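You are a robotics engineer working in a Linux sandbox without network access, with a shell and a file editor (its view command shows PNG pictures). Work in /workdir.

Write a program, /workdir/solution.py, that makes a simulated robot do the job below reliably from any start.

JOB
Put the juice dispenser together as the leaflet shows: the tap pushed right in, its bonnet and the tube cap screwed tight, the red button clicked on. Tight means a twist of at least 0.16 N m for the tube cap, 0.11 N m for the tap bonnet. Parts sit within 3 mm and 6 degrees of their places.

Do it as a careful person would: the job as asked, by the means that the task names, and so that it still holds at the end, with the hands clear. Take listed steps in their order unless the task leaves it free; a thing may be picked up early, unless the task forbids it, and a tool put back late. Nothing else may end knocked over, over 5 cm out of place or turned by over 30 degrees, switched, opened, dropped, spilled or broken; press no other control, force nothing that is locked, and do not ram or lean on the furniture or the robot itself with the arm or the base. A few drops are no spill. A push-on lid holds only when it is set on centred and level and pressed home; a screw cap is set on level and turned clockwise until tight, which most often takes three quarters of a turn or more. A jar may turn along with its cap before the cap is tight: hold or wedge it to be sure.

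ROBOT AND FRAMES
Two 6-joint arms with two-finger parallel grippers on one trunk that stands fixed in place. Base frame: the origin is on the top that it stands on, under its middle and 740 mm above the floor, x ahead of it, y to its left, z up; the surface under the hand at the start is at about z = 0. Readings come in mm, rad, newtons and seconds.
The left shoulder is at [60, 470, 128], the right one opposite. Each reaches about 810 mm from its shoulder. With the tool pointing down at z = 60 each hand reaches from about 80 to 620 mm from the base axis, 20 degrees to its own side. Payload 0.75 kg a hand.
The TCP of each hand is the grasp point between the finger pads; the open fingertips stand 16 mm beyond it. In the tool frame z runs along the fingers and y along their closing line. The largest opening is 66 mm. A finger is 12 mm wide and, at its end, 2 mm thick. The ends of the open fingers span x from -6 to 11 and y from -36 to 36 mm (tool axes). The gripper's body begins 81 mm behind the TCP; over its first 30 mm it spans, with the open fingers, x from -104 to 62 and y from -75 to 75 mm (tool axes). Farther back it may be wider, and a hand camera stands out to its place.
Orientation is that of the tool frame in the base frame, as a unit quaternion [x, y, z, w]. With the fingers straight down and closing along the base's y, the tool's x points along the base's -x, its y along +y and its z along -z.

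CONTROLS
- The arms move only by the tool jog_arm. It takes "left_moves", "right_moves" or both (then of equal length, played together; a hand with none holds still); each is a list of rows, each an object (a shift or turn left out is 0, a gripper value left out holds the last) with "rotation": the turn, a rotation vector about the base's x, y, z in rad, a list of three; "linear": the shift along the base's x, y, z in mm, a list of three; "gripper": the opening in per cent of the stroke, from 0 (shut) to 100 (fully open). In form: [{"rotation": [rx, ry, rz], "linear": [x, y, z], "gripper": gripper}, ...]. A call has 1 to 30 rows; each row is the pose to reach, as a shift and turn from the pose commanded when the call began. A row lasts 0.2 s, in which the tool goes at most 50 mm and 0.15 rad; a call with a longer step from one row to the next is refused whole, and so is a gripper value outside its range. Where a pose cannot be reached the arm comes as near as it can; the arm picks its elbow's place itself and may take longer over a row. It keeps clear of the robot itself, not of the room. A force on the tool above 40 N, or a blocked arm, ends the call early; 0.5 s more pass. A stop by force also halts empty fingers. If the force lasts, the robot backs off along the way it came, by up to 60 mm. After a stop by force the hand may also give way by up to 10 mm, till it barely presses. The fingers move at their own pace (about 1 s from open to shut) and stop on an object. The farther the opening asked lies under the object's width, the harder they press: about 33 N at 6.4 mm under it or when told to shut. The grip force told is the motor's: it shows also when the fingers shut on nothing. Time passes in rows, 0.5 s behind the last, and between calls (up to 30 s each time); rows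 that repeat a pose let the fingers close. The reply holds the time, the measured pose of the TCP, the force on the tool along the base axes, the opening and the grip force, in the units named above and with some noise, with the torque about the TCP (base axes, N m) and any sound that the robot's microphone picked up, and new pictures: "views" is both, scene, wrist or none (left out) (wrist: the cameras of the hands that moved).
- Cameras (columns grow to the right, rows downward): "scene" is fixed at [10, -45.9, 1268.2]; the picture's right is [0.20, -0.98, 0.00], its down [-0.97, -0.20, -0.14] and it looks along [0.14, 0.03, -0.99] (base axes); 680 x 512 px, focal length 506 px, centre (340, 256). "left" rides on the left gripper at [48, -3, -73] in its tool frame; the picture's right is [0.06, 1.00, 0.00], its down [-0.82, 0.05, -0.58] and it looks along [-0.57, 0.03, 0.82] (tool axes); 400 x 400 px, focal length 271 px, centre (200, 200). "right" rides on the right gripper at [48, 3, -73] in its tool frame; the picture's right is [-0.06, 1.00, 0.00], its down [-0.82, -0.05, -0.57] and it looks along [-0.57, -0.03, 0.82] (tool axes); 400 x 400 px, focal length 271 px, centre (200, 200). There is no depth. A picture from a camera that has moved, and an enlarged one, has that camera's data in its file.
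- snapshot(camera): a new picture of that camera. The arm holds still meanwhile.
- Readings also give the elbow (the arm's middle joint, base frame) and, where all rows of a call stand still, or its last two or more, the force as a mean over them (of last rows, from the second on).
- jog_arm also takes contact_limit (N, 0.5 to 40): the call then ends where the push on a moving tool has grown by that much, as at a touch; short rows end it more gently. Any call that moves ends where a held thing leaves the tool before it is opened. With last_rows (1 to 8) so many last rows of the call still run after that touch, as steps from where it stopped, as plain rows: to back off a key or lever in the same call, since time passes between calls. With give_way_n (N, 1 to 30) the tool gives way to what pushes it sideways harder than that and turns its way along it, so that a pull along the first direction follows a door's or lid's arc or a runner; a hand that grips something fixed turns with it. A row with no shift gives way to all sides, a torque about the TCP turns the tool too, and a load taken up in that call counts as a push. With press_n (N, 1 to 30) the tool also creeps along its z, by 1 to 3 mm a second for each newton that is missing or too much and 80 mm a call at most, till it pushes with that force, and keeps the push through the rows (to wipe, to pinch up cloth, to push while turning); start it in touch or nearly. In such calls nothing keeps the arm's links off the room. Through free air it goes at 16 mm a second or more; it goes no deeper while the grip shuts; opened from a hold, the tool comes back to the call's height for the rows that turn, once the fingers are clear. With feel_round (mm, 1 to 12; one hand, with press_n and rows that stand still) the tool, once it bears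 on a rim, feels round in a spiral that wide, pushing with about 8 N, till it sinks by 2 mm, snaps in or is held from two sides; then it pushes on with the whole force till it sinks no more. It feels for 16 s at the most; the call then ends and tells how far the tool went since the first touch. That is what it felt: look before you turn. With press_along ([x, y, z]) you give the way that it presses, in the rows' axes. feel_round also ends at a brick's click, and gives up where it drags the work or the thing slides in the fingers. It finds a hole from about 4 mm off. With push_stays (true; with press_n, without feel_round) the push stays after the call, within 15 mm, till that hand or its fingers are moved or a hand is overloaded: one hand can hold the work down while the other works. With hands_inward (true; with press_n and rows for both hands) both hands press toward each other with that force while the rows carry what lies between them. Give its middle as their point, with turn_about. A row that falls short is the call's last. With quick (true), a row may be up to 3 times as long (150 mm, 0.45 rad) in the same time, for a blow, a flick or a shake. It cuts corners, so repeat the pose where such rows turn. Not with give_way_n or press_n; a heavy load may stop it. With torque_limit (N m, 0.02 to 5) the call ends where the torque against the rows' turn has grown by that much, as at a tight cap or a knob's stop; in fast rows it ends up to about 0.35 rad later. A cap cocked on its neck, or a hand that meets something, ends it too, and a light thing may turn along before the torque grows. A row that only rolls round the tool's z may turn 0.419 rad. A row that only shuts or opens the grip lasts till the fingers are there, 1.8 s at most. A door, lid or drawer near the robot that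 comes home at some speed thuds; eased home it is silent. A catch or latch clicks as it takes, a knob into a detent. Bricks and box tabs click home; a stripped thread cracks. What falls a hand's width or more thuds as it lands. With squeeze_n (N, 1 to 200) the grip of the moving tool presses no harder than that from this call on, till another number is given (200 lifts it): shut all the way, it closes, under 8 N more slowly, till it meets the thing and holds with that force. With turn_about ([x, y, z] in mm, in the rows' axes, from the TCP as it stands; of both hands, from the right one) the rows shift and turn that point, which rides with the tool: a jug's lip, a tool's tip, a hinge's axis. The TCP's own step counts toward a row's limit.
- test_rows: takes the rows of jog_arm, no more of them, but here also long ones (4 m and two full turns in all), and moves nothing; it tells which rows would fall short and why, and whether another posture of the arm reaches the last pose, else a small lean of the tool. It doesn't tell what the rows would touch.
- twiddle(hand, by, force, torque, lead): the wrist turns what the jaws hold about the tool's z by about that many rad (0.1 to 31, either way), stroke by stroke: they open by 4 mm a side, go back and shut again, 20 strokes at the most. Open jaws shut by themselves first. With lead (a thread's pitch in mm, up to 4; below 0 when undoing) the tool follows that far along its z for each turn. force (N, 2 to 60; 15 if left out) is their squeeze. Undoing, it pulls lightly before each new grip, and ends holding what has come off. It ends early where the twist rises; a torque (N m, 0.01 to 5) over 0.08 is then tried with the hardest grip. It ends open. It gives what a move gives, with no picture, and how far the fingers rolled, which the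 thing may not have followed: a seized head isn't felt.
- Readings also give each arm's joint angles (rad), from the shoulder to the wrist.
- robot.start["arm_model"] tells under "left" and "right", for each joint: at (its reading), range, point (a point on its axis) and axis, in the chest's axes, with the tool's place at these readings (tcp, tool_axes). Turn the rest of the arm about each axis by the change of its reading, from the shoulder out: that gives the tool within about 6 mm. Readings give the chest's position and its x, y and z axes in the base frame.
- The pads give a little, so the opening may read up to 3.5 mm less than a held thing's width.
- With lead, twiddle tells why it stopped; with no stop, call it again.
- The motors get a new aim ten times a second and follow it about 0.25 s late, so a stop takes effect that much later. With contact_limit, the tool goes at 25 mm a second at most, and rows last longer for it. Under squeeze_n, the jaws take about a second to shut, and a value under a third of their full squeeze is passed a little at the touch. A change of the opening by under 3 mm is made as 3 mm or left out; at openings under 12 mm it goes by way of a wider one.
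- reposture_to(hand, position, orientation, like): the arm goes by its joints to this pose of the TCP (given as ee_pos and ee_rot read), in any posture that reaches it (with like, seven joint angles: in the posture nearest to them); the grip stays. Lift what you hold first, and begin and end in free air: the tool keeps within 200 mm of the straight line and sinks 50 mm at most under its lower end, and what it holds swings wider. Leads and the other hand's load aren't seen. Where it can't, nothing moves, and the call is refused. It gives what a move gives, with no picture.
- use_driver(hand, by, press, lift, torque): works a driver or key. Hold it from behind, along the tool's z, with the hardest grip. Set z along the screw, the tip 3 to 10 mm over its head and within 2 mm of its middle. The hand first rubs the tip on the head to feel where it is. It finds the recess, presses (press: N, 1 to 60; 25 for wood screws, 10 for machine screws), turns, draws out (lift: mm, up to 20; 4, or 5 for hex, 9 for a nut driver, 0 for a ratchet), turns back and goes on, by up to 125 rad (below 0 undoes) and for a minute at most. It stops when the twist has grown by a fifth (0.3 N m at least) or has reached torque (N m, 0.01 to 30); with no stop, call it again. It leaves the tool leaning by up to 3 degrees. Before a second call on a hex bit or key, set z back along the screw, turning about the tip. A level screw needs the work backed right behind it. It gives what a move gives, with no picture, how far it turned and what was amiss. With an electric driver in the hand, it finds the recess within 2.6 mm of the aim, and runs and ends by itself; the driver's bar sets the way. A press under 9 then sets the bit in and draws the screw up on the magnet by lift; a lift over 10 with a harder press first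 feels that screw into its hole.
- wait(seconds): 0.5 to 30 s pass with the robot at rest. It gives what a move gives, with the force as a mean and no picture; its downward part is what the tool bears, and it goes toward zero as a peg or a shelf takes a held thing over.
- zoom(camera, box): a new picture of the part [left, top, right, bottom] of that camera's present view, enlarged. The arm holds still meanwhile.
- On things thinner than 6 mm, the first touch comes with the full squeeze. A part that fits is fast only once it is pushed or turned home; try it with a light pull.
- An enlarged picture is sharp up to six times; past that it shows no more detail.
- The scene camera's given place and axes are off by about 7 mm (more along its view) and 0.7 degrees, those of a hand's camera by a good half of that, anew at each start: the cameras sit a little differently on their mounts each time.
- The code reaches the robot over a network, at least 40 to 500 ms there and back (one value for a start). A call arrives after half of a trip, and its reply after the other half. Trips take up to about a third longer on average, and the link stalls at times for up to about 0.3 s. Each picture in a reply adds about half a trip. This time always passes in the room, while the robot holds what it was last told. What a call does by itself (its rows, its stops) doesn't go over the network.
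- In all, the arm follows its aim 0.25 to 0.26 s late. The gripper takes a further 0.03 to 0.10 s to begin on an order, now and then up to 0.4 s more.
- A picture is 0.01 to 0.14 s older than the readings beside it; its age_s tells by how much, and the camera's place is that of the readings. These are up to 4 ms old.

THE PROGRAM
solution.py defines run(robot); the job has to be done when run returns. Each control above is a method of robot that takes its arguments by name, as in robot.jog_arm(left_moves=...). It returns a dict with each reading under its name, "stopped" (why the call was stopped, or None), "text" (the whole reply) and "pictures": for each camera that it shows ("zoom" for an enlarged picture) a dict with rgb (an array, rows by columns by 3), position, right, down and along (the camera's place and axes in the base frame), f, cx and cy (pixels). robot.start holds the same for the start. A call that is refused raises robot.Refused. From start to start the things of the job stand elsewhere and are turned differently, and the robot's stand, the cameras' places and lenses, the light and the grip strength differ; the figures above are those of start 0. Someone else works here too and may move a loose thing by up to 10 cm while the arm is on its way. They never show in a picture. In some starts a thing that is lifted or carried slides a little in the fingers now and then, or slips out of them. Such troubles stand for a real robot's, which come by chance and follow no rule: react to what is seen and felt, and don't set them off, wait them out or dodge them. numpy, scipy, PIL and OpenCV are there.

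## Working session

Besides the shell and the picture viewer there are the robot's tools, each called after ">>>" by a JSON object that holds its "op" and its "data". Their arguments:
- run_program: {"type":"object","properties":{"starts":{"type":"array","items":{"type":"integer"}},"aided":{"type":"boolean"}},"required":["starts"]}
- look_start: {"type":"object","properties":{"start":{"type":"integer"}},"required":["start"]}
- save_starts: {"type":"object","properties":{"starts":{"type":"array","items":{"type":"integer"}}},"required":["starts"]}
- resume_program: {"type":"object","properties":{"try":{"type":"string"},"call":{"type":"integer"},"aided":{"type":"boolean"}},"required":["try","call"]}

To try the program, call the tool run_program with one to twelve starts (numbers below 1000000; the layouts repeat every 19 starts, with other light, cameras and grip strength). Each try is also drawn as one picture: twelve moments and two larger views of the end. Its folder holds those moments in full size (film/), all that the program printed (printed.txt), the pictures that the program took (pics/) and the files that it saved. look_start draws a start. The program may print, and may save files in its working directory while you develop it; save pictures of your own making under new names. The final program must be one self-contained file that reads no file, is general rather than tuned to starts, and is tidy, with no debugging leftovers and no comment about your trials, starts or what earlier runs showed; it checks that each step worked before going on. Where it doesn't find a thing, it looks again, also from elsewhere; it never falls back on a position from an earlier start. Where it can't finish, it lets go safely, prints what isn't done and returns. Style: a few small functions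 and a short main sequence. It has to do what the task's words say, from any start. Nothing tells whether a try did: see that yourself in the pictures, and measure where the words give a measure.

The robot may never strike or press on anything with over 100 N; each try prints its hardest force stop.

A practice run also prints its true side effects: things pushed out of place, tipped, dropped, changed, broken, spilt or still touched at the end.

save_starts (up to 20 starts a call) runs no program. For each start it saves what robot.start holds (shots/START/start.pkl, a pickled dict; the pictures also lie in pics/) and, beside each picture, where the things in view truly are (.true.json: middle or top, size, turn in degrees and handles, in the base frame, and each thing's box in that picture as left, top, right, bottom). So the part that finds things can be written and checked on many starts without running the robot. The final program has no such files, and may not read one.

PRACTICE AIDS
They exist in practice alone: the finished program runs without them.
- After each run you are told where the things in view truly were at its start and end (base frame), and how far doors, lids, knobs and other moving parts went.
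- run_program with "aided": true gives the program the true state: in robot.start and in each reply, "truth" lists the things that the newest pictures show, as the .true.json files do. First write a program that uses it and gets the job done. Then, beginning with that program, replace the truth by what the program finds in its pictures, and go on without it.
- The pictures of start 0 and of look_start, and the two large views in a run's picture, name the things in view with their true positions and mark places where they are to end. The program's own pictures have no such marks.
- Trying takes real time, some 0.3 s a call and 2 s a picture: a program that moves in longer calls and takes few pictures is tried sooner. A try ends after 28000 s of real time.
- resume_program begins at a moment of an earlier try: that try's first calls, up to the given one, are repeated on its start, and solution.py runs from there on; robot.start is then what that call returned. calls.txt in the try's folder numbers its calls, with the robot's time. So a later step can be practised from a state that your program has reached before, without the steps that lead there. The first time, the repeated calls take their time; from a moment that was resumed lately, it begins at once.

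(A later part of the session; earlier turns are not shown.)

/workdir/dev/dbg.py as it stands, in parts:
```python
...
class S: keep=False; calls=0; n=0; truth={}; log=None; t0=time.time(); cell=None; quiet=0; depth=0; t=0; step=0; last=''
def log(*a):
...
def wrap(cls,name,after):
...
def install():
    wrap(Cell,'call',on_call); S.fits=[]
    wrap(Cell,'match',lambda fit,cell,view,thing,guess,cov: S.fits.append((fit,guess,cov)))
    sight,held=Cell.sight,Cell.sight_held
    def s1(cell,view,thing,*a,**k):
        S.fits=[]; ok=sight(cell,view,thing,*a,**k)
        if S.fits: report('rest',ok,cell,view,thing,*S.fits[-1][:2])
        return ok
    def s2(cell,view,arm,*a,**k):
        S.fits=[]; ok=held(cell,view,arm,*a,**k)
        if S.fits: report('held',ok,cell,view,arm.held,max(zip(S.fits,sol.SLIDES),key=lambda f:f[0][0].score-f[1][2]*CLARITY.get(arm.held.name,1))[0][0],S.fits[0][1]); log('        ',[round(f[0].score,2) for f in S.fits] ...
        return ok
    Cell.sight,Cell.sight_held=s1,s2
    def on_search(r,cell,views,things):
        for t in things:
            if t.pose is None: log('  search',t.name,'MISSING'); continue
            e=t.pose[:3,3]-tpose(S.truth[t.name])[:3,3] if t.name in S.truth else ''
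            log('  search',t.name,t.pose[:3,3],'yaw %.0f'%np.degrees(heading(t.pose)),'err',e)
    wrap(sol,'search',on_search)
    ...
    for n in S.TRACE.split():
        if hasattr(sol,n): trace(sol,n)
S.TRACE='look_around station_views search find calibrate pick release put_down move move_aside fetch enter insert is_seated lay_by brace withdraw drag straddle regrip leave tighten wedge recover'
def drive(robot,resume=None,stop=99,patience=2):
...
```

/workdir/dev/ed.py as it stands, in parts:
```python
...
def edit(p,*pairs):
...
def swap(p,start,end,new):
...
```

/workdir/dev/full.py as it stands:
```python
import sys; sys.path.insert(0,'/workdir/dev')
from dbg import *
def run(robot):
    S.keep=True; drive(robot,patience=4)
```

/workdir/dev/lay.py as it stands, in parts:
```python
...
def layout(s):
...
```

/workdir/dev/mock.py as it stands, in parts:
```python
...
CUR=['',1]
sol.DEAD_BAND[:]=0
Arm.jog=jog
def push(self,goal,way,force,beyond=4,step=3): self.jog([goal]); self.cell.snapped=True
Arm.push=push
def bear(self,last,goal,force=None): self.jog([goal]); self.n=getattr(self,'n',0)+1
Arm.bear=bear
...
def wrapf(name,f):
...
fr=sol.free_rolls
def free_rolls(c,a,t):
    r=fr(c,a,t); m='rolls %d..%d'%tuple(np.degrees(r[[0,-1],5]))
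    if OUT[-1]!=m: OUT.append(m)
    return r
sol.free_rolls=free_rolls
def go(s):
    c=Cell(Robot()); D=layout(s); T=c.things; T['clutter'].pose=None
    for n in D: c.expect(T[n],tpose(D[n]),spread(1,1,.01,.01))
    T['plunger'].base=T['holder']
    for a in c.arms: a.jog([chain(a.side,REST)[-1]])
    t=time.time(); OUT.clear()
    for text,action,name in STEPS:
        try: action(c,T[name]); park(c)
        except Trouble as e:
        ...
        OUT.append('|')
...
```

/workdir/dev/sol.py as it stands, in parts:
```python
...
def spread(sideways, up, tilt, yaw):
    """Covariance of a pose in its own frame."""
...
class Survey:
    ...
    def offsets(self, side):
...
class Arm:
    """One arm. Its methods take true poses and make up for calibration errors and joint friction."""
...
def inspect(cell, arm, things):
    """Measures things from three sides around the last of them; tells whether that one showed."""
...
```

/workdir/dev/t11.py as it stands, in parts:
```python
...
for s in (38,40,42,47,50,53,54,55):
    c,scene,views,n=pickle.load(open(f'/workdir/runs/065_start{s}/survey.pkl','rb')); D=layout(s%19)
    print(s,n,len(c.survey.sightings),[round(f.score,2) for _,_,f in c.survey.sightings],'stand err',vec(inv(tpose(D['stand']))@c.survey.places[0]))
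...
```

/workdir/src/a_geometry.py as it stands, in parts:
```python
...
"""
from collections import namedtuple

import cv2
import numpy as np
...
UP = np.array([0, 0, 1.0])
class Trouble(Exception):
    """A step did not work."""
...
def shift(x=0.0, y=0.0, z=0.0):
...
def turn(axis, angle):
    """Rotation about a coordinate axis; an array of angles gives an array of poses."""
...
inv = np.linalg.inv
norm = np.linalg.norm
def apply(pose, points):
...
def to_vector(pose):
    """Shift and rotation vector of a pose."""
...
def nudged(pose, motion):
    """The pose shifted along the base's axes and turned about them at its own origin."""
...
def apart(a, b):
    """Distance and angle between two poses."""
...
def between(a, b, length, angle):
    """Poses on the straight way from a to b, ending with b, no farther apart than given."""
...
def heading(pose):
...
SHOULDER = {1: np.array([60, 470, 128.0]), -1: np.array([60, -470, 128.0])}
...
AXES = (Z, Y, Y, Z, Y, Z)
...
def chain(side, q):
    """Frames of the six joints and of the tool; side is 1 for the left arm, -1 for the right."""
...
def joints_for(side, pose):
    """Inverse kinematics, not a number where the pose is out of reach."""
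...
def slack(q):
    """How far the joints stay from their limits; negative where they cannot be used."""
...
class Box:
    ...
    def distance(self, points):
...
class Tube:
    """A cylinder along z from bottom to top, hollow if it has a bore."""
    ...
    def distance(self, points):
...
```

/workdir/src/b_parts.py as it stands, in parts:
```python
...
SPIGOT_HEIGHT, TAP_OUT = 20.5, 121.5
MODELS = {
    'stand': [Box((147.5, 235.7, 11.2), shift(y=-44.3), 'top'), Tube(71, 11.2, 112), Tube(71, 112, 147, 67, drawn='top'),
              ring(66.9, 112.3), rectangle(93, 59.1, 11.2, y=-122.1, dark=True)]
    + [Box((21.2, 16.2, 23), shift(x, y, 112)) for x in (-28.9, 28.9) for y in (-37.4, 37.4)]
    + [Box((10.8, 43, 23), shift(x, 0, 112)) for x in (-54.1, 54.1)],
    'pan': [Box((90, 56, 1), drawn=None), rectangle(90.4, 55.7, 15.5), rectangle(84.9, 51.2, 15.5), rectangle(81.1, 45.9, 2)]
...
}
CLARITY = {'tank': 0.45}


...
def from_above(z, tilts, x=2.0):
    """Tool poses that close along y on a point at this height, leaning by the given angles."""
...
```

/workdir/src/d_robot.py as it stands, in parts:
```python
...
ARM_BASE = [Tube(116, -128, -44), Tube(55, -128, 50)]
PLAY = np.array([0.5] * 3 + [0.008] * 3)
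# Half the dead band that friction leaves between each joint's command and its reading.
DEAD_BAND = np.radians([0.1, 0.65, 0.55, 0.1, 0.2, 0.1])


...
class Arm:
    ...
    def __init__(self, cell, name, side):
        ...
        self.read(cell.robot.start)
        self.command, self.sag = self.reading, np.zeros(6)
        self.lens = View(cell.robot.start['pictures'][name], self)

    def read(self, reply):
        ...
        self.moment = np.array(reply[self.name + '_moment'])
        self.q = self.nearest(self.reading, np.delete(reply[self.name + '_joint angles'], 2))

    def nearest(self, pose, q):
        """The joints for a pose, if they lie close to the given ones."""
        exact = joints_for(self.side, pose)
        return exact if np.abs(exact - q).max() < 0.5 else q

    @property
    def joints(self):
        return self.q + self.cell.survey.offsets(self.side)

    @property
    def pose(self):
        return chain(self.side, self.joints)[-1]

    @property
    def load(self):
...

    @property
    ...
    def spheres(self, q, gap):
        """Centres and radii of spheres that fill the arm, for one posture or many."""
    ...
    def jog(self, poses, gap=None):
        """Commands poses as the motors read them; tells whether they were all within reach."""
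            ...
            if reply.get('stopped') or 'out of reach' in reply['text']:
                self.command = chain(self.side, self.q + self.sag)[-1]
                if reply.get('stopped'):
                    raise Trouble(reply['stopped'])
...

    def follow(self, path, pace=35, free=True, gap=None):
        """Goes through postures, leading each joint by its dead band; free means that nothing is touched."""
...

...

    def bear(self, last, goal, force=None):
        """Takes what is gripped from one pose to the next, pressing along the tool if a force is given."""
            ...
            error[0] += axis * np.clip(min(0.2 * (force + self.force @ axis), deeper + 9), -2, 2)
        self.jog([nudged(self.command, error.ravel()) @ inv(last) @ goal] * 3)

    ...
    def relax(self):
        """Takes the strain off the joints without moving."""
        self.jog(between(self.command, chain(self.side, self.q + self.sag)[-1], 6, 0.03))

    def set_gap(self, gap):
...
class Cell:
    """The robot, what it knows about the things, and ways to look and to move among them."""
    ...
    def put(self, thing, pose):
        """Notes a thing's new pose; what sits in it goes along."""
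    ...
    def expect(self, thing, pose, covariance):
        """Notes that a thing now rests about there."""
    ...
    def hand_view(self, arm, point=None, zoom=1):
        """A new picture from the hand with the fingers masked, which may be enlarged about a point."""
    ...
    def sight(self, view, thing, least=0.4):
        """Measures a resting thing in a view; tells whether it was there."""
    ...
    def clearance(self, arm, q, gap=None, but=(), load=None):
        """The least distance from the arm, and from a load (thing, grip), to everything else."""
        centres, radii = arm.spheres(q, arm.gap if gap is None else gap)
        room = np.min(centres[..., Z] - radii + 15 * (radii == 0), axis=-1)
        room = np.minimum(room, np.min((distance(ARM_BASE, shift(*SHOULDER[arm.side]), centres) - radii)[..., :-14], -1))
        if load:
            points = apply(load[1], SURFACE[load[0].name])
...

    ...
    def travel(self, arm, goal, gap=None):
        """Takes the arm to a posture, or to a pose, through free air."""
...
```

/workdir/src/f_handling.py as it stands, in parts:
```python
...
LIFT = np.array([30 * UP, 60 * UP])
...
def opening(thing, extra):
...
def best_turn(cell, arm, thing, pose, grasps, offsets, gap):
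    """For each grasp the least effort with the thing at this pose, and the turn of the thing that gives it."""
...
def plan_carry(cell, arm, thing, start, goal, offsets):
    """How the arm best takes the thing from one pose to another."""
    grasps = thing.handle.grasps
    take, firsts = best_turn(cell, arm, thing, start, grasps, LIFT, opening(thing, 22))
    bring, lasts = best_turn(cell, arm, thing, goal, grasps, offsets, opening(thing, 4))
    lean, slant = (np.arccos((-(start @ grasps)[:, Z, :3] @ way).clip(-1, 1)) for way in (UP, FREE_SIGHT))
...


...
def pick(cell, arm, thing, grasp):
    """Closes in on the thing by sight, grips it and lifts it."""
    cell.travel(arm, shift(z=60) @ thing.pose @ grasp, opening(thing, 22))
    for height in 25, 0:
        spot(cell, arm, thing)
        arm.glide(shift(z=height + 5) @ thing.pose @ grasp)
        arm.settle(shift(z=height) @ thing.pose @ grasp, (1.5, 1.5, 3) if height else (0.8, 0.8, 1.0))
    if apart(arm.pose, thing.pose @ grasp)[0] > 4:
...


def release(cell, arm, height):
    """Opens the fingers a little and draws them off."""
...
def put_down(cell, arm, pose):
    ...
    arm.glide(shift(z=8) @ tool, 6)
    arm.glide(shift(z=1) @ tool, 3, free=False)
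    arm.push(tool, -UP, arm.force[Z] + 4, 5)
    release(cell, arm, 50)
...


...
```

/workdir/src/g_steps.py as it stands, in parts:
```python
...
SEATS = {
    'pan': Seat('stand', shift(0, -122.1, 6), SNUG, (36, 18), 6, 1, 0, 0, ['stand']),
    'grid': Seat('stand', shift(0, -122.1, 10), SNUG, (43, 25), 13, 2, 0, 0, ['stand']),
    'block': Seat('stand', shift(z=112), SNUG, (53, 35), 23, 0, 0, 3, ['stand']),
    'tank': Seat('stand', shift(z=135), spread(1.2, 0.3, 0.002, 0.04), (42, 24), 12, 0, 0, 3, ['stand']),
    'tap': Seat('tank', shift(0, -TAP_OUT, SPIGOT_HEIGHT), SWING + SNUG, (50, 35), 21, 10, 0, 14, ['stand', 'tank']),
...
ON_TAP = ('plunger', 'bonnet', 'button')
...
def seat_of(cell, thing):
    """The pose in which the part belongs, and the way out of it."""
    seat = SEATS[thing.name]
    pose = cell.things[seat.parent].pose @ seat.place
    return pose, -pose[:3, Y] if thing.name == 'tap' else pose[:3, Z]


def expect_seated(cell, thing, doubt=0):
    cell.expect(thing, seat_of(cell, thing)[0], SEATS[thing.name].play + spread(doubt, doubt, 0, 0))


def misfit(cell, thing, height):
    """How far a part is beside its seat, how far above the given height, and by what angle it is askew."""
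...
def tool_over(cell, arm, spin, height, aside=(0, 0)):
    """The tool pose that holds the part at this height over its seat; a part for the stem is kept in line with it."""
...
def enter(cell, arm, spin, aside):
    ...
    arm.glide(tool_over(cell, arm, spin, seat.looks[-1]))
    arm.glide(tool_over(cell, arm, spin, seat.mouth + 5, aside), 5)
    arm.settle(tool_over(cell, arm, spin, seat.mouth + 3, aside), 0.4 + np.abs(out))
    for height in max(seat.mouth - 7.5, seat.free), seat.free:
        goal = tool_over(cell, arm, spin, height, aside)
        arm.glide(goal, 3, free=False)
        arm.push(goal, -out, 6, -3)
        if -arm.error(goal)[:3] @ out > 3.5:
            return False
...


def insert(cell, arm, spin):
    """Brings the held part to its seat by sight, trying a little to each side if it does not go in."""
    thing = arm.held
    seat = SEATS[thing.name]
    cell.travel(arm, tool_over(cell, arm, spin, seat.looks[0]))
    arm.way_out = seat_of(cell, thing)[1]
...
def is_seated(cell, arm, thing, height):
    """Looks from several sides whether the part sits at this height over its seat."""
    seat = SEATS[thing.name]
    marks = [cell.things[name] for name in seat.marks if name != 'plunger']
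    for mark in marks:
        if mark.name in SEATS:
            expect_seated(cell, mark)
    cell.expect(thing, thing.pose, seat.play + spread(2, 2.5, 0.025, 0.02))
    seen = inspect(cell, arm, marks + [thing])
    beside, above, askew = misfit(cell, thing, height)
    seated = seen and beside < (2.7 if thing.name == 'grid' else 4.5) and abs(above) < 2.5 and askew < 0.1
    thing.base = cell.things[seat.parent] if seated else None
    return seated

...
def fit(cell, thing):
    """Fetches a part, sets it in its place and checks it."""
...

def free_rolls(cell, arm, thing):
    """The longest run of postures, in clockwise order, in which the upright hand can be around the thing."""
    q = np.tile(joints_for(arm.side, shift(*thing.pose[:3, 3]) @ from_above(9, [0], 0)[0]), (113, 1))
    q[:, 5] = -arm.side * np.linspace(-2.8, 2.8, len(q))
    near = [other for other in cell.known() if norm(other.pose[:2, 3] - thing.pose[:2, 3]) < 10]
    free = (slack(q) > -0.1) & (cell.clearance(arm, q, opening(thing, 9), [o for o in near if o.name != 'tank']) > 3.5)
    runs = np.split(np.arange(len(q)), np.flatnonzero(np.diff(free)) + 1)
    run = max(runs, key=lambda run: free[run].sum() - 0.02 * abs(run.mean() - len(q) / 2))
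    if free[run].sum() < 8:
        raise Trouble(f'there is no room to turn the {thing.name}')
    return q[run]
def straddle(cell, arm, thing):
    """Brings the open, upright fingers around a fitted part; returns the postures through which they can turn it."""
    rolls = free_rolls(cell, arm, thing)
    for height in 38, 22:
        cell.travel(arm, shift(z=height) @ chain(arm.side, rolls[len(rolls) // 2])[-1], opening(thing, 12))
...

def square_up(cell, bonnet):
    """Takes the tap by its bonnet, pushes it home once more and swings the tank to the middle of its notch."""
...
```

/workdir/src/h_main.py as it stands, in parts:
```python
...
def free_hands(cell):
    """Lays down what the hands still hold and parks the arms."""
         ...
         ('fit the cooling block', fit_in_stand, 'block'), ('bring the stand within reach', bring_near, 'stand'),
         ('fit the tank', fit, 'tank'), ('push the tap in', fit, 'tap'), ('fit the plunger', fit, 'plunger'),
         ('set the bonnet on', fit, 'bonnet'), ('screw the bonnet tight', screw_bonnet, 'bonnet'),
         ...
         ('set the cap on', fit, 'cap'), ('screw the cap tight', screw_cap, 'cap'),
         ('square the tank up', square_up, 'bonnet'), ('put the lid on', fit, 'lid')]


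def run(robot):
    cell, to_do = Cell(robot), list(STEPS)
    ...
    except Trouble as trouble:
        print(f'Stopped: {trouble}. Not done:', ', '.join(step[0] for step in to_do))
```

```bash
cd /workdir; sed -n '1,229p' src/c_vision.py
```

```text
# ---------------------------------------------------------------- pictures

# Where a picture was taken from: the arm's side, its joints, and the camera's pose in the tool frame.
Stance = namedtuple('Stance', 'side q mount')


class View:
    """A picture from a hand's camera."""

    def __init__(self, picture, arm):
        self.rgb, self.f = picture['rgb'], picture['f']
        self.centre = np.array([picture['cx'], picture['cy']]) - 0.5
        self.size = np.array(self.rgb.shape[1::-1])
        self.image = cv2.GaussianBlur(16 * np.sqrt(self.rgb.astype(np.float32) + 8), (0, 0), 0.7)
        u, _, v = np.linalg.svd(np.c_[picture['right'], picture['down'], picture['along']])
        camera = shift(*picture['position'])
        camera[:3, :3] = u @ v
        self.stance = Stance(arm.side, arm.q, inv(arm.reading) @ camera)
        self.mask = np.zeros(self.rgb.shape[:2], np.uint8)
        self.blockers, self.maps, self.table = [], None, None

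    def pixels(self, points):
        return self.centre + self.f * points[..., :2] / np.maximum(points[..., 2:], 1)

    def rays(self, pixels):
        return np.concatenate([(pixels - self.centre) / self.f, np.ones_like(pixels[..., :1])], -1)

    def cover(self, points):
        """Masks the convex body with these corners, given in the camera's frame."""
        corners = np.clip(self.pixels(points), -1e4, 1e4).astype(np.int32)
        cv2.fillConvexPoly(self.mask, cv2.convexHull(corners), 1)

    def shows(self, points):
        """Which points, in the camera's frame, are in the picture and behind nothing known."""
        uv = self.pixels(points)
        ok = (points[:, Z] > 10) & (uv > 2).all(1) & (uv < self.size - 3).all(1)
        ok[ok] = self.mask[uv[ok, 1].astype(int), uv[ok, 0].astype(int)] == 0
        for model, pose in self.blockers:
            into = inv(pose)
            ok[ok] = ~hidden(model, into[:3, 3], apply(into, points[ok]), 0.3)
        return ok

    def project(self, model, pose, spacing=4):
        """A model's edge points that show: in its own frame, in the camera's and in the picture, with their normals."""
        own, ways, dark = outline(model, inv(pose)[:3, 3], spacing * max(norm(pose[:3, 3]), 60) / self.f)
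        points = apply(pose, own)
        uv, ok = self.pixels(points), self.shows(points)
        along = self.pixels(points + 0.1 * ways @ pose[:3, :3].T) - uv
        normals = along[:, ::-1] * (-1, 1) / (norm(along, axis=1, keepdims=True) + 1e-12)
        return own[ok], points[ok], uv[ok], normals[ok], dark[ok]

    def sample(self, uv):
        uv = uv.astype(np.float32)
        return cv2.remap(self.image, uv[..., 0], uv[..., 1], cv2.INTER_LINEAR, borderMode=cv2.BORDER_REPLICATE)

    def nearest_edges(self, uv, normals, dark, reach):
        """For each point the offset to the likeliest edge along its normal, and a weight."""
        steps = np.arange(-reach - 1, reach + 1.01, 0.5)
        across = uv[:, None] + steps[:, None] * normals[:, None]
        along = normals[:, None, ::-1] * (1, -1)
        profile = np.mean([self.sample(across + k * along) for k in (-1.5, 0, 1.5)], axis=0)
        rise = profile[:, 2:] - profile[:, :-2]
        slope = norm(rise, axis=2) * ~(dark[:, None] & (rise.sum(2) < 0))
        before, here, after = slope[:, :-2], slope[:, 1:-1], slope[:, 2:]
        merit = ((here >= before) & (here > after)) * here / (here + 12) * np.exp(-1.4 * (steps[2:-2] / reach) ** 2)
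        best = np.arange(len(uv)), merit.argmax(1)
        a, b, c = before[best], here[best], after[best]
        offset = steps[2:-2][best[1]] + 0.5 * np.clip(0.5 * (a - c) / np.minimum(a - 2 * b + c, -1e-6), -0.5, 0.5)
        return offset, (merit[best] > 0) * b * b / (b * b + 36)


def edge_maps(image, blur):
    """How clearly each pixel lies on an edge whose normal has one of eight directions."""
    gx, gy = cv2.Sobel(image, cv2.CV_32F, 1, 0) / 8, cv2.Sobel(image, cv2.CV_32F, 0, 1) / 8
    xx, xy, yy = (gx * gx).sum(2), (gx * gy).sum(2), (gy * gy).sum(2)
    maps = []
    for a in circle(16)[:8]:
        energy = np.float32(np.cos(a) ** 2 * xx + np.sin(2 * a) * xy + np.sin(a) ** 2 * yy)
        clear = (energy / (xx + yy + 1e-3)) ** 4 * energy / (energy + 50)
        maps.append(cv2.GaussianBlur(cv2.dilate(clear, np.ones((3, 3))), (0, 0), blur))
    return maps


def direction_bins(normals):
    return np.round(np.arctan2(normals[:, 1], normals[:, 0]) * 8 / PI).astype(int) % 8


def peaks(scores, count, spacing):
    scores = scores.copy()
    for _ in range(count):
        v, u = np.unravel_index(scores.argmax(), scores.shape)
        yield u, v, scores[v, u]
        scores[max(0, v - spacing):v + spacing + 1, max(0, u - spacing):u + spacing + 1] = -np.inf


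def likely_shifts(view, model, pose, radius):
    """The picture shifts within the radius at which the model's outline matches best."""
    _, _, uv, normals, _ = view.project(model, pose, 6)
    if view.maps is None:
        view.maps = [np.where(view.mask, 0.15, m) for m in edge_maps(view.image, 1.5)]
    maps = [np.pad(m, radius, constant_values=0.15) for m in view.maps]
    scores = np.zeros((2 * radius + 1, 2 * radius + 1))
    for (u, v), k in zip(np.round(uv).astype(int), direction_bins(normals)):
        scores += maps[k][v:v + 2 * radius + 1, u:u + 2 * radius + 1]
    return [np.array([u, v]) - radius for u, v, _ in peaks(scores, 3, 4)]


SIZE_ERROR = 0.2


class Fit:
    """A model's pose in the camera's frame, refined on the picture's edges from an uncertain guess."""

    def __init__(self, view, model, guess, covariance, reach, jump=None):
        self.pose, self.score, self.count, self.settled = guess, 0.0, 0, False
        prior = inv(covariance)
        for radius in [r for r in (12, 9, 7, 5, 4, 3) if r <= reach] + [2.5, 2, 1.5]:
            own, points, uv, normals, dark = view.project(model, self.pose)
            if len(uv) < 10:
                return
            slope = np.c_[normals, -(normals * points[:, :2]).sum(1) / points[:, Z]] * view.f / points[:, Z:]
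            slope = slope @ self.pose[:3, :3]
            jacobian = np.c_[slope, np.cross(own, slope)]
            if jump is None:
                offset, weight = view.nearest_edges(uv, normals, dark, radius)
            else:
                offset, weight, jump = normals @ jump, np.full(len(uv), 0.03), None
            misfit = offset * (weight[0] != 0.03)
            depth = np.r_[own.mean(0) - inv(self.pose)[:3, 3], 0, 0, 0] * SIZE_ERROR / norm(own.std(0))
            for _ in range(4):
                weighted = jacobian.T * (weight / (1 + (misfit / (0.4 * radius)) ** 2) ** 2)
                damped = np.linalg.solve(np.eye(6) + weighted @ jacobian @ np.outer(depth, depth), weighted)
                information, pull = damped @ jacobian, damped @ offset
                step = np.linalg.solve(information + prior, pull - prior @ to_vector(inv(guess) @ self.pose))
                misfit = offset - jacobian @ step
            self.pose = self.pose @ to_pose(step)
        self.information, self.pull = information, pull - information @ step
        self.count, self.score = len(uv), float(np.mean(weight * np.exp(-misfit ** 2)))
        error = to_vector(inv(guess) @ self.pose)
        self.surprise = float(np.sqrt(error @ prior @ error))


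def best_fit(view, model, guess, covariance):
    """Fits the model, searching as widely as the covariance of the guess calls for."""
    spread = guess[:3, :3] @ covariance[:3, :3] @ guess[:3, :3].T
    radius = int(3 * np.sqrt(spread[X, X] + spread[Y, Y]) * view.f / max(guess[Z, 3], 50))
    fits = [Fit(view, model, guess, covariance, radius)]
    if radius > 5:
        fits += [Fit(view, model, guess, covariance, radius / 3 + 3, jump)
                 for jump in likely_shifts(view, model, guess, min(radius, 90))]
    return max(fits, key=lambda fit: fit.score and fit.score - 0.002 * fit.surprise ** 2)


# ---------------------------------------------------------------- searching a picture

TABLE = np.array([(-60, -600), (700, 600)])


def table_grid(corners, step):
    """Points of the table top between two corners, in rows of rising y."""
    x, y = np.meshgrid(*(np.arange(low, high, step) for low, high in np.transpose(corners)))
    return np.stack([x, y, 0 * x], -1)


def colour_maps(image, table):
    """How clearly each pixel has each colour, judged against the colour of the table."""
    r, g, b = np.moveaxis(2 * np.log(image / table), -1, 0)
    grey = np.minimum(2 * (b - r) - 0.14, 0.7 - (b - r))
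    cues = {'blue': b - r - 0.6, 'red': r - g - 0.35, 'dark': np.minimum(-g - 0.45, 0.6 - np.abs(b - r)),
            'grey': np.minimum(grey, g + 0.55), 'pale': np.minimum(grey, g + 0.2), 'wood': np.minimum(2 * (r - b) - 0.18, g + 0.4)}
    return {name: np.clip(0.5 + 4 * cue, 0, 1) for name, cue in cues.items()}


def tint(view, name, pose):
    """How well the colours fit a thing at this pose in the camera's frame."""
    return np.mean([colour_maps(view.sample(view.pixels(apply(pose, at))[None]), view.table)[colour].mean()
                    for colour, at in LOOKS[name][1].items()])


class Overhead:
    """A view redrawn from straight above, in layers for the heights at which a thing's edges lie."""
    CELL, STOREY, BORDER = 2.0, 8.0, 130

    def __init__(self, view, camera):
        self.view, self.camera, self.layers = view, camera, {}
        spots = table_grid(TABLE, 20).reshape(-1, 3)
        spots = spots[view.shows(apply(inv(camera), spots)) & (norm(spots - camera[:3, 3], axis=1) < 1.8 * camera[Z, 3])]
        view.table = np.median(view.sample(view.pixels(apply(inv(camera), spots))[None])[0], axis=0)
        self.middle = spots.mean(0)
        self.ground = table_grid([spots.min(0)[:2] - 20, spots.max(0)[:2] + 20], self.CELL)

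    def layer(self, storey):
        if storey not in self.layers:
            uv = self.view.pixels(apply(inv(self.camera), self.ground + (0, 0, storey * self.STOREY))).astype(np.float32)
            image, seen = self.view.sample(uv), cv2.remap(1 - self.view.mask, uv, None, cv2.INTER_NEAREST)
            maps = {**dict(enumerate(edge_maps(image, 1.0))), **colour_maps(image, self.view.table)}
            self.layers[storey] = {key: np.pad(np.uint8(255 * plane * seen), self.BORDER) for key, plane in maps.items()}
        return self.layers[storey]

    def gather(self, keys, points):
        """For each spot of the table the mean of the named maps at these offsets from it."""
        rows, columns = self.ground.shape[:2]
        storeys = np.round(points[:, Z] / self.STOREY).astype(int)
        slant = (self.camera[:2, 3] - self.middle[:2]) / self.camera[Z, 3]
        cells = np.round((points[:, :2] + np.outer(storeys * self.STOREY - points[:, Z], slant)) / self.CELL).astype(int)
        total = np.zeros((rows, columns), np.uint16)
        for key, storey, (u, v) in zip(keys, storeys, cells + self.BORDER):
            total += self.layer(storey)[key][v:v + rows, u:u + columns]
        return total / np.float32(255 * len(points))

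    def candidates(self, name):
        """The likeliest poses of a thing, each after its score."""
        poses, colours = LOOKS[name]
        best, which = np.zeros(self.ground.shape[:2], np.float32), np.zeros(self.ground.shape[:2], int)
        for k, pose in enumerate(poses):
            eye = apply(inv(shift(*self.middle) @ pose), self.camera[:3, 3])
            points, ways, _ = outline(MODELS[name], eye, 3 + EXTENT[name] / 12)
            points, ways = apply(pose, points), ways @ pose[:3, :3].T
            level = np.abs(ways[:, Z]) < 0.9
            scores = self.gather(direction_bins(ways[level, 1::-1] * (1, -1)), points[level])
            scores *= 0.3 + sum(self.gather([colour] * len(at), apply(pose, at)) for colour, at in colours.items()) / len(colours)
            which[scores > best], best = k, np.maximum(best, scores)
        return [(score, shift(*self.ground[v, u]) @ poses[which[v, u]]) for u, v, score in peaks(best, 4, 8)]


# ---------------------------------------------------------------- calibration
```

```bash
cd /workdir/dev; cat > /tmp/e1.py <<'EOF'
from ed import *
edit('d_robot.py',
'''# Half the dead band that friction leaves between each joint's command and its reading.
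DEAD_BAND = np.radians([0.1, 0.65, 0.55, 0.1, 0.2, 0.1])
''','''# How far each joint trails its command: by friction, and by more friction and sag for each mm of the hand's lever.
FRICTION = np.radians([0.08, 0.05, 0.08, 0.23, 0.25, 0.12])
LOADED_FRICTION = np.radians([0, 0.00145, 0.0011, 0, 0, 0])
SAG = np.radians([0, 0.0023, 0.0017, 0.0046, 0.002, 0])


def lead(side, q, ways):
    """How far the command has to lie ahead of joints that turn in these directions."""
    frames = chain(side, q)
    hand = (frames[4] + frames[6])[..., :3, 3] / 2
    levers = np.stack([np.cross(frames[j][..., :3, axis], hand - frames[j][..., :3, 3])[..., Z] * (-side if axis == Z else 1)
                       for j, axis in enumerate(AXES)], -1)
    return SAG * levers + ways * (FRICTION + LOADED_FRICTION * np.abs(levers))
''',
'''        self.command, self.sag = self.reading, np.zeros(6)
''','''        self.bias = np.zeros(3)
        self.command = self.aim(self.q)
''',
'''        self.q = self.nearest(self.reading, np.delete(reply[self.name + '_joint angles'], 2))

    def nearest(self, pose, q):
        """The joints for a pose, if they lie close to the given ones."""
        exact = joints_for(self.side, pose)
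        return exact if np.abs(exact - q).max() < 0.5 else q
''','''        exact, told = joints_for(self.side, self.reading), np.delete(reply[self.name + '_joint angles'], 2)
        self.q = exact if np.abs(exact - told).max() < 0.5 else told

    def aim(self, q, ways=0):
        """The command that brings the readings to this posture, with the joints turning in these directions."""
        return shift(*self.bias) @ chain(self.side, q + lead(self.side, q, ways))[-1]
''',
'''                self.command = chain(self.side, self.q + self.sag)[-1]
''','''                self.command = self.aim(self.q)
''',
'''        self.jog(between(self.command, chain(self.side, self.q + self.sag)[-1], 6, 0.03))''',
'''        self.jog(between(self.command, self.aim(self.q), 6, 0.03))''',
'''        room = np.minimum(room, np.min((distance(ARM_BASE, shift(*SHOULDER[arm.side]), centres) - radii)[..., :-14], -1))
''','''        for places, spare in (centres, 10), (arm.spheres(q - self.survey.offsets(arm.side), gap)[0], 0):
            room = np.minimum(room, np.min((distance(ARM_BASE, shift(*SHOULDER[arm.side]), places) - radii)[..., :-14], -1) + spare)
''',
'''        centres, radii = arm.spheres(q, arm.gap if gap is None else gap)
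''','''        gap = arm.gap if gap is None else gap
        centres, radii = arm.spheres(q, gap)
''')
swap('d_robot.py','    def follow(','    def bear(','''    def follow(self, path, pace=35, gap=None):
        """Goes through postures in free air, and learns from how far it ends beside the last one."""
        anchor, ways, poses = self.q, np.zeros(6), []
        for goal in np.array(path) - self.cell.survey.offsets(self.side):
            goal = np.where(np.abs(goal - anchor) > 0.0008, goal, anchor)
            ways = np.where(goal != anchor, np.sign(goal - anchor), ways)
            probe = chain(self.side, np.linspace(anchor, goal, 9))[-1]
            length, angle = np.max([apart(a, b) for a, b in zip(probe, probe[1:])], axis=0) * 8
            count = int(max(length / pace, angle / min(0.1, pace / 150))) + 1
            poses += list(self.aim(np.linspace(anchor, goal, count + 1)[1:], ways))
            anchor = goal
        if self.jog(poses + poses[-1:], gap):
            self.bias += np.clip(0.5 * (chain(self.side, anchor)[-1] - self.reading)[:3, 3], -3, 3)

    def glide(self, goal, pace=12):
        """Moves the tool on a straight line through free air."""
        path = joints_for(self.side, np.array(between(self.pose, goal, pace, 0.08)))
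        if np.isnan(path).any() or np.abs(np.diff(np.r_[[self.joints], path], axis=0)).max() > 1:
            raise Trouble(f'the {self.name} arm cannot go straight to its goal')
        self.follow(path, 1.3 * pace)

    def error(self, goal):
        """The shift and the turn, about the base's axes, that would take the tool's working point to the goal."""
        return np.r_[((goal - self.pose) @ self.point)[:3, 3], to_vector(goal @ inv(self.pose))[3:]]

    def corrected(self, motion):
        """The command with its working point shifted and turned."""
        return nudged(self.command @ self.point, motion) @ inv(self.point)

    def settle(self, goal, tolerance=(0.6, 0.6, 1.5)):
        """Creeps up to a pose, till it is within the tolerances along the base's axes."""
        tolerance = np.r_[tolerance, [0.015] * 3]
        for attempt in range(12):
            error = self.error(goal)
            if (np.abs(error) < tolerance * (1 + attempt / 10)).all():
                break
            if not self.jog([self.corrected(0.7 * error * (np.abs(error) > tolerance / 2))]):
                break

    def steer(self, goal, way, step):
        """Advances the command by a step along the way, and toward the line through the goal."""
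        error = self.error(goal)
        error[:3] -= error[:3] @ way * way
        return self.jog([self.corrected(0.6 * (error - error.clip(-PLAY, PLAY)) + np.r_[step * way, 0, 0, 0])])

    def slide(self, goal, way):
        """Advances the command by as much as the goal lies ahead, which presses only lightly on what is in the way."""
        ahead = self.error(goal)[:3] @ way
        for _ in range(int(np.ceil(ahead / 4))):
            self.steer(goal, way, ahead / np.ceil(ahead / 4))

    def push(self, goal, way, force, beyond):
        """Presses on along the line through the goal till the force is met, something snaps or the goal is well passed."""
        for _ in range(60):
            missing = force + self.force @ way
            if missing < 0 or self.error(goal)[:3] @ way < -beyond or self.cell.snapped:
                break
            if not self.steer(goal, way, np.clip(0.4 * missing, 2.5, 6)):
                break

''')
edit('d_robot.py',
'''        self.jog([nudged(self.command, error.ravel()) @ inv(last) @ goal] * 3)''',
'''        self.jog([self.corrected(error.ravel()) @ inv(last) @ goal] * 3)''',
'''    @property
    def other(self):''','''    @property
    def point(self):
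        """The working point in the tool frame: the origin of what is held, else the TCP."""
        return shift(*self.grip[:3, 3]) if self.held else np.eye(4)

    @property
    def other(self):''',
'PLAY = np.array([0.5] * 3','PLAY = np.array([0.3] * 3')
edit('b_parts.py',"CLARITY = {'tank': 0.45}\n","""WHOLE_TAP = MODELS['tap'] + [Tube(16.2, 11, 26.3), Tube(11, 32, 45), Tube(8, 45, 48, drawn='top')]
CLARITY = {'tank': 0.45}
""")
edit('f_handling.py',
'''    grasps = thing.handle.grasps
    take, firsts = best_turn(cell, arm, thing, start, grasps, LIFT, opening(thing, 22))
''','''    grasps, extra = thing.handle.grasps, 22
    if apart(start, goal)[0] < 20:
        start, extra = shift(*(goal - start)[:3, 3]) @ start, 2
    take, firsts = best_turn(cell, arm, thing, start, grasps, LIFT, opening(thing, extra))
''',
'''    cell.travel(arm, shift(z=60) @ thing.pose @ grasp, opening(thing, 22))
''','''    cramped = cell.clearance(arm, joints_for(arm.side, thing.pose @ grasp), opening(thing, 22), [thing]) < 0
    cell.travel(arm, shift(z=60) @ thing.pose @ grasp, opening(thing, 10 if cramped else 22))
''',
'''(1.5, 1.5, 3) if height else (0.8, 0.8, 1.0))''','''(1.5, 1.5, 6) if height else (0.8, 0.8, 1.2))''',
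'''    arm.glide(shift(z=1) @ tool, 3, free=False)
''','''    arm.slide(shift(z=1) @ tool, -UP)
''')
edit('g_steps.py',
'''    seat = SEATS[thing.name]
    pose = cell.things[seat.parent].pose @ seat.place
    return pose, -pose[:3, Y] if thing.name == 'tap' else pose[:3, Z]
''','''    seat = SEATS[thing.name]
    pose = cell.things[seat.parent].pose
    if thing.name != 'tap':
        return pose @ seat.place, pose[:3, Z]
    if thing.base:
        # A fitted tap shows better than the clear tank how that is turned.
        x, y, _ = apply(inv(pose), thing.pose[:3, 3])
        pose = pose @ turn(Z, np.arctan2(x, -y))
    return pose @ seat.place, -pose[:3, Y]
''',
'''    cell.expect(thing, seat_of(cell, thing)[0], SEATS[thing.name].play + spread(doubt, doubt, 0, 0))
''','''    pose = seat_of(cell, thing)[0]
    if thing.name == 'tank':
        pose = pose @ turn(Z, heading(inv(pose) @ thing.pose) / 2)
    cell.expect(thing, pose, SEATS[thing.name].play + spread(doubt, doubt, 0, 0))
''',
'''    arm.glide(tool_over(cell, arm, spin, seat.mouth + 5, aside), 5)
    arm.settle(tool_over(cell, arm, spin, seat.mouth + 3, aside), 0.4 + np.abs(out))
''','''    arm.glide(tool_over(cell, arm, spin, seat.mouth + 8, aside), 5)
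    arm.settle(tool_over(cell, arm, spin, seat.mouth + 3, aside), 0.45 + np.abs(out))
    drag = max(arm.force @ out, 2)
''',
'''        arm.glide(goal, 3, free=False)
        arm.push(goal, -out, 6, -3)
''','''        arm.slide(goal, -out)
        arm.push(goal, -out, drag + 4, -2.5)
''',
'''    marks = [cell.things[name] for name in seat.marks if name != 'plunger']
''','''    marks, pose = [cell.things[name] for name in seat.marks if name != 'plunger'], thing.pose
''',
'''    cell.expect(thing, thing.pose, seat.play + spread(2, 2.5, 0.025, 0.02))
    seen = inspect(cell, arm, marks + [thing])
''','''    cell.expect(thing, pose, seat.play + spread(2, 2.5, 0.025, 0.02))
    seen, thing.base = inspect(cell, arm, marks + [thing]), cell.things[seat.parent]
''',
'''    thing.base = cell.things[seat.parent] if seated else None
''','''    if not (seen if thing.name == 'tap' else seated):
        thing.base = None
''',
'''    insert(cell, arm, spin)
    release(cell, arm, 31)
''','''    insert(cell, arm, spin)
    if thing.name == 'tap':
        arm.way_out = -arm.pose[:3, Z]
    release(cell, arm, 31)
''',
'''def free_rolls(cell, arm, thing):
    """The longest run of postures, in clockwise order, in which the upright hand can be around the thing."""
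    q = np.tile(joints_for(arm.side, shift(*thing.pose[:3, 3]) @ from_above(9, [0], 0)[0]), (113, 1))
''','''def free_rolls(cell, arm, foot, gap):
    """The longest run of postures, in clockwise order, in which the upright hand can be around a cap with its foot there."""
    q = np.tile(joints_for(arm.side, shift(*foot) @ from_above(9, [0], 0)[0]), (113, 1))
''',
'''norm(other.pose[:2, 3] - thing.pose[:2, 3]) < 10]
    free = (slack(q) > -0.1) & (cell.clearance(arm, q, opening(thing, 9), [o for o in near if o.name != 'tank']) > 3.5)
''','''norm(other.pose[:2, 3] - foot[:2]) < 10 and other.name != 'tank']
    free = (slack(q) > -0.1) & (cell.clearance(arm, q, gap, near) > 3.5)
''',
'''Trouble(f'there is no room to turn the {thing.name}')''','''Trouble('there is no room to turn the hand')''',
'''    rolls = free_rolls(cell, arm, thing)
    for height''','''    rolls = free_rolls(cell, arm, thing.pose[:3, 3], opening(thing, 9))
    for height''',
'''        rolls = free_rolls(cell, arm, thing)
''','''        rolls = free_rolls(cell, arm, thing.pose[:3, 3], opening(thing, 9))
''')
swap('g_steps.py','def square_up(',None,'''# ---------------------------------------------------------------- the tap

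def push_home(cell, tap):
    """Takes the fitted tap from above, pushes it right in and swings the tank to the middle of its notch."""
    arm, stand = cell.left, cell.things['stand']

    def tool():
        rolls = free_rolls(cell, arm, apply(tap.pose, 11 * UP), 46)
        return chain(arm.side, rolls[len(rolls) // 2])[-1]

    cell.travel(arm, shift(z=50) @ tool(), 46)
    cell.sight(cell.hand_view(arm, tap.pose[:3, 3], 2), tap)
    arm.settle(shift(z=40) @ tool(), (1.5, 1.5, 6))
    arm.glide(shift(z=4) @ tool(), 6)
    arm.settle(tool(), (1, 1, 1.5))
    arm.set_gap(0)
    out = seat_of(cell, tap)[1]
    arm.push(arm.pose, -out, max(arm.force @ out, 3) + 11, 20)
    arm.relax()
    cell.put(tap, seat_of(cell, tap)[0])
    aside = apply(inv(stand.pose), tap.pose[:3, 3])[X]
    start, goal = arm.pose, shift(*-aside * stand.pose[:3, X]) @ tool()
    goal[:3, :3] = (start @ turn(Z, aside / TAP_OUT))[:3, :3]
    arm.settle(goal, (1, 1, 3))
    arm.relax()
    arm.set_gap(46)
    arm.glide(shift(z=45) @ arm.pose)
    cell.put(tap.base, stand.pose @ SEATS['tank'].place)
    cell.put(tap, tap.base.pose @ SEATS['tap'].place)


def fit_tap(cell, tap):
    """Fits the tap; one that already sticks in its spigot only needs pushing home."""
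    if not tap.base:
        return fit(cell, tap)
    square_up(cell, tap)


def square_up(cell, tap):
    """Works the tap till it is seen to be right in and in the middle of the stand's front."""
    for _ in range(3):
        seated = is_seated(cell, cell.left, tap, 0)
        if not tap.base:
            raise Trouble('the tap does not show in its spigot')
        aside = apply(inv(cell.things['stand'].pose), tap.pose[:3, 3])[X]
        if seated and abs(aside) < 2.2 and misfit(cell, tap, 0)[1] < 1.8:
            return
        push_home(cell, tap)
    raise Trouble('the tap does not stay right in and straight')


def check_tap(cell, tap):
    """Squares up the finished tap, which the screwing may have drawn out or swung aside."""
    tap.model = WHOLE_TAP
    for name in ON_TAP:
        cell.things[name].pose = cell.things[name].base = None
    cell.put(tap, cell.things['stand'].pose @ SEATS['tank'].place @ SEATS['tap'].place)
    square_up(cell, tap)
''')
edit('h_main.py',"('push the tap in', fit, 'tap')","('push the tap in', fit_tap, 'tap')",
"('square the tank up', square_up, 'bonnet')","('square the tap up', check_tap, 'tap')",
'''def run(robot):''','''def let_go(cell):
    """Frees the hands; what cannot be laid on a free spot is lowered onto whatever is below it."""
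    with suppress(Trouble):
        free_hands(cell)
    for arm in cell.arms:
        with suppress(Trouble):
            if arm.held:
                arm.push(shift(z=-arm.pose[Z, 3]) @ arm.pose, -UP, 14, 0)
                release(cell, arm, 50)


def run(robot):''',
'''        print(f'Stopped:''','''        let_go(cell)
        print(f'Stopped:''')
edit('a_geometry.py','from collections import namedtuple\n','from collections import namedtuple\nfrom contextlib import suppress\n')
EOF
cp /tmp/e1.py e1.py; python3 e1.py; rm e1.py; python3 build.py
python3 - <<'EOF'
s=open('/workdir/dev/mock.py').read()
s=s.replace("sol.DEAD_BAND[:]=0","sol.lead=lambda side,q,ways: 0")
s=s.replace("def push(self,goal,way,force,beyond=4,step=3): self.jog([goal])","def toread(a,goal): return chain(a.side,joints_for(a.side,goal)-a.cell.survey.offsets(a.side))[-1]\ndef push(self,goal,way,force,beyond=4,step=3): self.jog([toread(self,goal)])")
s=s.replace("def bear(self,last,goal,force=None): self.jog([goal])","def bear(self,last,goal,force=None): self.jog([toread(self,goal)])")
s=s.replace("    T['plunger'].base=T['holder']","    T['plunger'].base=T['holder']\n    if s>=19:\n        rg=np.random.default_rng(s)\n        for k in 0,12: c.survey.errors[k:k+6]=rg.normal(size=6)*[.012,.012,.012,.04,.035,.005]")
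s=s.replace("D=layout(s)","D=layout(s%19)")
open('/workdir/dev/mock.py','w').write(s)
EOF
python3 - <<'EOF'
import pickle,glob,sys
sys.path.insert(0,'/workdir/dev')
from dbg import *
for f in sorted(glob.glob('/workdir/runs/0[67][078]*/ck0.pkl')):
    try: c=pickle.load(open(f,'rb'))[0]; print(f[14:26],np.degrees(c.survey.errors[:6]),np.degrees(c.survey.errors[12:18]))
    except Exception as e: print(f,e)
EOF
```

```text
067_start16/ [-0.4 -0.1 -0.3  2.5 -1.4 -2.6] [ 0.1 -0.   0.1 -1.9 -0.1  1. ]
067_start3/c [ 1.1  0.6 -0.3 -3.8  1.2 -1.8] [-0.9  0.4 -0.4  2.9  0.9 -0.8]
067_start4/c [-0.9  0.2 -0.4  2.2  0.3 -1.3] [-0.2 -0.1 -0.   0.4 -0.6  0.2]
067_start9/c [-0.5 -0.1 -0.3  1.  -0.6  0.2] [-0.5 -0.2 -0.1  1.1 -1.   3.1]
068_start16/ [-0.5 -0.1 -0.4  2.6 -1.3 -2.6] [ 0.1 -0.1  0.1 -2.  -0.1  1. ]
068_start3/c [ 1.2  0.5 -0.3 -3.7  1.1 -1.7] [-0.8  0.3 -0.3  3.   1.  -0.8]
068_start4/c [-0.9  0.1 -0.3  2.3  0.3 -1.2] [-0.2 -0.2  0.1  0.4 -0.6  0.2]
068_start9/c [-0.5 -0.2 -0.2  1.  -0.7  0.2] [-0.5 -0.2  0.   1.  -1.1  3.1]
070_start57/ [ 0.5  0.1  0.1 -0.4  0.  -1.3] [-0.8  0.1  0.1  1.6  2.3 -1.7]
070_start58/ [-1.  -0.3  0.2  2.5  1.7 -0.4] [-1.3 -0.  -0.1  3.3  1.9 -1.9]
070_start60/ [ 1.2  0.5 -0.3 -3.8  1.1 -1.8] [-0.8  0.3 -0.4  2.9  1.  -1. ]
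070_start73/ [-0.5 -0.  -0.4  2.6 -1.3 -2.6] [ 0.1  0.   0.1 -2.  -0.2  0.8]
```

```bash
cd /workdir/dev; cat >> mock.py <<'EOF'
EOF
python3 - <<'EOF'
s=open('/workdir/dev/mock.py').read()
s=s.replace("def free_rolls(c,a,t):\n    r=fr(c,a,t)","def free_rolls(c,a,t,g):\n    r=fr(c,a,t,g)")
s=s.replace("def go(s):","wrapf('square_up',lambda c,t: sol.push_home(c,t))\ndef go(s):")
open('/workdir/dev/mock.py','w').write(s)
EOF
export OMP_NUM_THREADS=1 OPENBLAS_NUM_THREADS=1; (timeout 560 python3 t16.py $(seq 19 28) > m1.txt 2>&1 &) ; timeout 560 python3 t16.py $(seq 29 37) > m2.txt 2>&1; sleep 20; cat m1.txt m2.txt | sed 's/q6 -*[0-9]* sl [0-9.-]*//g; s/lean //g; s/  */ /g' | cut -c1-420
```

```text
19 18s pan:l 32 | grid:l 32 | block:l 8 | bonnet:l 0 ->(100,-80) d d | tank:l 8 | tap:r 0 | plunger:r 32 | bonnet:r 32 | rolls -77..-160 | button:r 32 | tube:r 40 | cap:r 32 | rolls 160..-160 | rolls -80..-160 | lid:r 32 |
20 25s pan:r 32 | grid:r 32 | block:l 24 | d d d | tank:l 16 | tap:r 16 ->(120,-100) tap:l 8 | plunger:r 16 | bonnet:r 16 | rolls 120..31 | button:r 24 | tube:r 40 | cap:r 32 | rolls 160..-160 | rolls 117..34 | lid:r 40 |
21 20s pan:l 32 | grid:l 32 | block:l 0 | d d | tank:l 0 | tap:r 0 | plunger:r 32 | bonnet:r 32 | rolls -77..-160 | button:r 32 | tube:r 40 | cap:r 32 | rolls 160..-160 | rolls -80..-160 | lid:r 40 |
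22 22s pan:l 32 | grid:l 32 | block:l 32 | d d | tank:l 0 | tap:r 0 | plunger:r 32 | bonnet:r 32 | rolls -80..-160 | button:r 24 | tube:r 40 | cap:r 32 | rolls 160..-160 | rolls -83..-160 | lid:r 40 |
23 23s pan:l 32 | grid:l 32 | block:l 24 | tap:r 0 ->(140,-120) d d d | tank:l 16 | tap:l 32 | plunger:r 16 | bonnet:r 16 | rolls 120..31 | button:r 16 | tube:r 40 | cap:r 32 | rolls 160..-160 | rolls 117..31 | lid:r 40 |
24 27s pan:l 32 | grid:l 32 | block:l 24 | d d d | tank:l 8 | tap:r 0 ->(100,-100) tap:l 8 | plunger:r 16 | bonnet:r 16 | rolls 120..31 | button:r 16 | tube:r 40 | cap:r 32 | rolls 160..-160 | rolls 117..34 | lid:r 40 |
25 27s pan:l 32 | grid:l 32 | block:l 24 | d d d | tank:l 8 | tap:r 0 ->(80,-100) tap:l 24 | plunger:r 16 | bonnet:r 16 | rolls 131..42 | button:r 16 | tube:r 40 | cap:r 40 | rolls 160..-160 | rolls 128..45 | lid:r 40 |
26 21s pan:l 32 | grid:l 32 | block:l 0 | d d | tank:l 16 | tap:r 0 | plunger:r 32 | bonnet:r 32 | rolls -77..-160 | button:r 32 | tube:l 40 | cap:r 32 | rolls 160..-160 | rolls -80..-160 | lid:r 32 |
27 26s pan:l 32 | grid:l 32 | block:l 32 | d d d | tank:l 0 | tap:r 0 ->(180,-100) tap:l 8 | plunger:r 16 | bonnet:r 16 | rolls 117..28 | button:r 16 | tube:r 40 | cap:r 32 | rolls 160..-160 | rolls 114..31 | lid:r 40 |
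28 23s pan:l 32 | grid:l 32 | block:l 24 | d d | tank:l 16 | tap:l 32 | plunger:r 16 | bonnet:r 16 | rolls 123..34 | button:r 16 | tube:r 40 | cap:r 32 | rolls 160..-160 | rolls 120..37 | lid:r 40 |
29 23s pan:l 32 | grid:l 32 | block:l 24 | bonnet:r 0 ->(120,-120) d d d | tank:l 8 | tap:r 0 ->(420,-40) tap:l 32 | plunger:r 16 | bonnet:r 16 | rolls 126..37 | button:r 16 | tube:r 40 | cap:r 32 | rolls 160..-160 | rolls 126..40 | lid:r 40 |
30 41s pan:l 32 | grid:l 32 | d d block:l 32 ->(120,220) block:l 0 | | tank:l 8 | tap:r 16 ->(80,-160) tap:l 24 | plunger:r 16 | bonnet:r 16 | rolls 126..40 | button:r 16 | tube:r 40 | cap:r 32 | rolls 160..-160 | rolls 126..40 | lid:r 40 |
31 39s block:l 0 ->(120,240) bonnet:l 0 ->(100,-80) cap:r 0 ->(180,-80) d d pan:l 0 ->(220,340) pan:l 32 | grid:l 32 | block:l 0 | | tank:l 8 | tap:r 0 | plunger:r 32 | bonnet:r 32 | rolls -77..-160 | button:r 32 | tube:l 32 | cap:r 32 | rolls 160..-160 | rolls -80..-160 | lid:r 40 |
32 64s pan:l 0 ->(160,220) bonnet:r 8 ->(100,-80) d d tank:l 8 ->(480,260) pan:l 8 ->(80,220) pan:l 32 | grid:l 0 ->(180,260) grid:l 32 | block:l 8 | | tank:l 8 | tap:r 8 | plunger:r 32 | bonnet:r 32 | rolls -77..-160 | button:r 32 | tube:r 40 | cap:r 32 | rolls 160..-160 | rolls -80..-160 | lid:r 40 |
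33 26s pan:l 32 | grid:l 32 | block:l 16 | d d | tank:l 8 | tap:r 0 ->(120,-100) tap:l 8 | plunger:r 16 | bonnet:r 16 | rolls 120..31 | button:r 16 | tube:r 40 | cap:r 32 | rolls 160..-160 | rolls 120..34 | lid:r 40 |
34 25s pan:l 32 | grid:l 32 | block:l 0 | bonnet:r 0 ->(80,-160) d d | tank:l 8 | tap:l 8 | plunger:r 16 | bonnet:r 16 | rolls 123..34 | button:r 16 | tube:r 40 | cap:r 32 | rolls 160..-160 | rolls 120..37 | lid:r 40 |
35 28s pan:l 32 | grid:l 32 | block:l 8 | d d | tank:l 8 | tap:r 0 ->(80,-140) tap:l 24 | plunger:r 16 | bonnet:r 16 | rolls 123..34 | button:r 24 | tube:r 40 | cap:r 32 | rolls 160..-160 | rolls 123..37 | lid:r 40 |
36 23s pan:l 32 | grid:l 32 | tap:l 0 ->(260,220) cap:r 0 ->(340,-100) d d d d d block:l 8 | | tank:l 8 | tap:l 0 | plunger:r 16 | bonnet:r 16 | rolls 114..25 | button:r 24 | tube:r 40 | cap:r 32 | rolls 160..-160 | rolls 114..28 | lid:r 40 |
37 28s pan:r 32 | grid:l 32 | block:l 16 | d d d d | tank:l 8 | tap:r 16 ->(160,-100) tap:l 16 | plunger:r 16 | bonnet:r 16 | rolls 126..37 | button:r 16 | tube:r 40 | cap:r 32 | rolls 160..-160 | rolls 126..40 | lid:r 40 |
```

```bash
cd /workdir/dev; python3 - <<'EOF'
s=open('dbg.py').read()
s=s.replace("    sight,held=Cell.sight,Cell.sight_held\n","""    sight,held=Cell.sight,Cell.sight_held
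    wrap(Arm,'follow',lambda r,a,path,*x,**k: log('   . follow err',(chain(a.side,np.array(path[-1]))[-1]-a.pose)[:3,3],'bias',a.bias))
    st=Arm.settle
    def settle(a,goal,*x):
        n=S.calls; st(a,goal,*x); log('   . settle',S.calls-n,a.error(goal)*(1,1,1,57.3,57.3,57.3))
    Arm.settle=settle
""")
s=s.replace("wedge recover'","wedge recover push_home let_go'")
open('dbg.py','w').write(s)
EOF
cat > sm <<'EOF'
#!/bin/bash
# sm RUNPREFIX : one-screen summary
for d in /workdir/runs/$1*; do echo "## $(basename $d) $(grep ^END $d/log.txt)"
awk '/=== STEP/{s=$3} /XXXX/{sub(/\[.*/,"");print "  s" s, $0} /< enter False/{print "  s" s " enter False"} /STOP: [^N]/{print "  s" s, substr($0,1,110)} /Error/{print} /heard/&&!/snap/{sub(/.*heard/,"");print "  s" s " heard" substr($0,1,40)}' $d/log.txt | uniq -c | cut -c6-150 | head -${2:-12}; done
EOF
chmod +x sm; cp full.py ../solution.py
```

```text
(no output)
```

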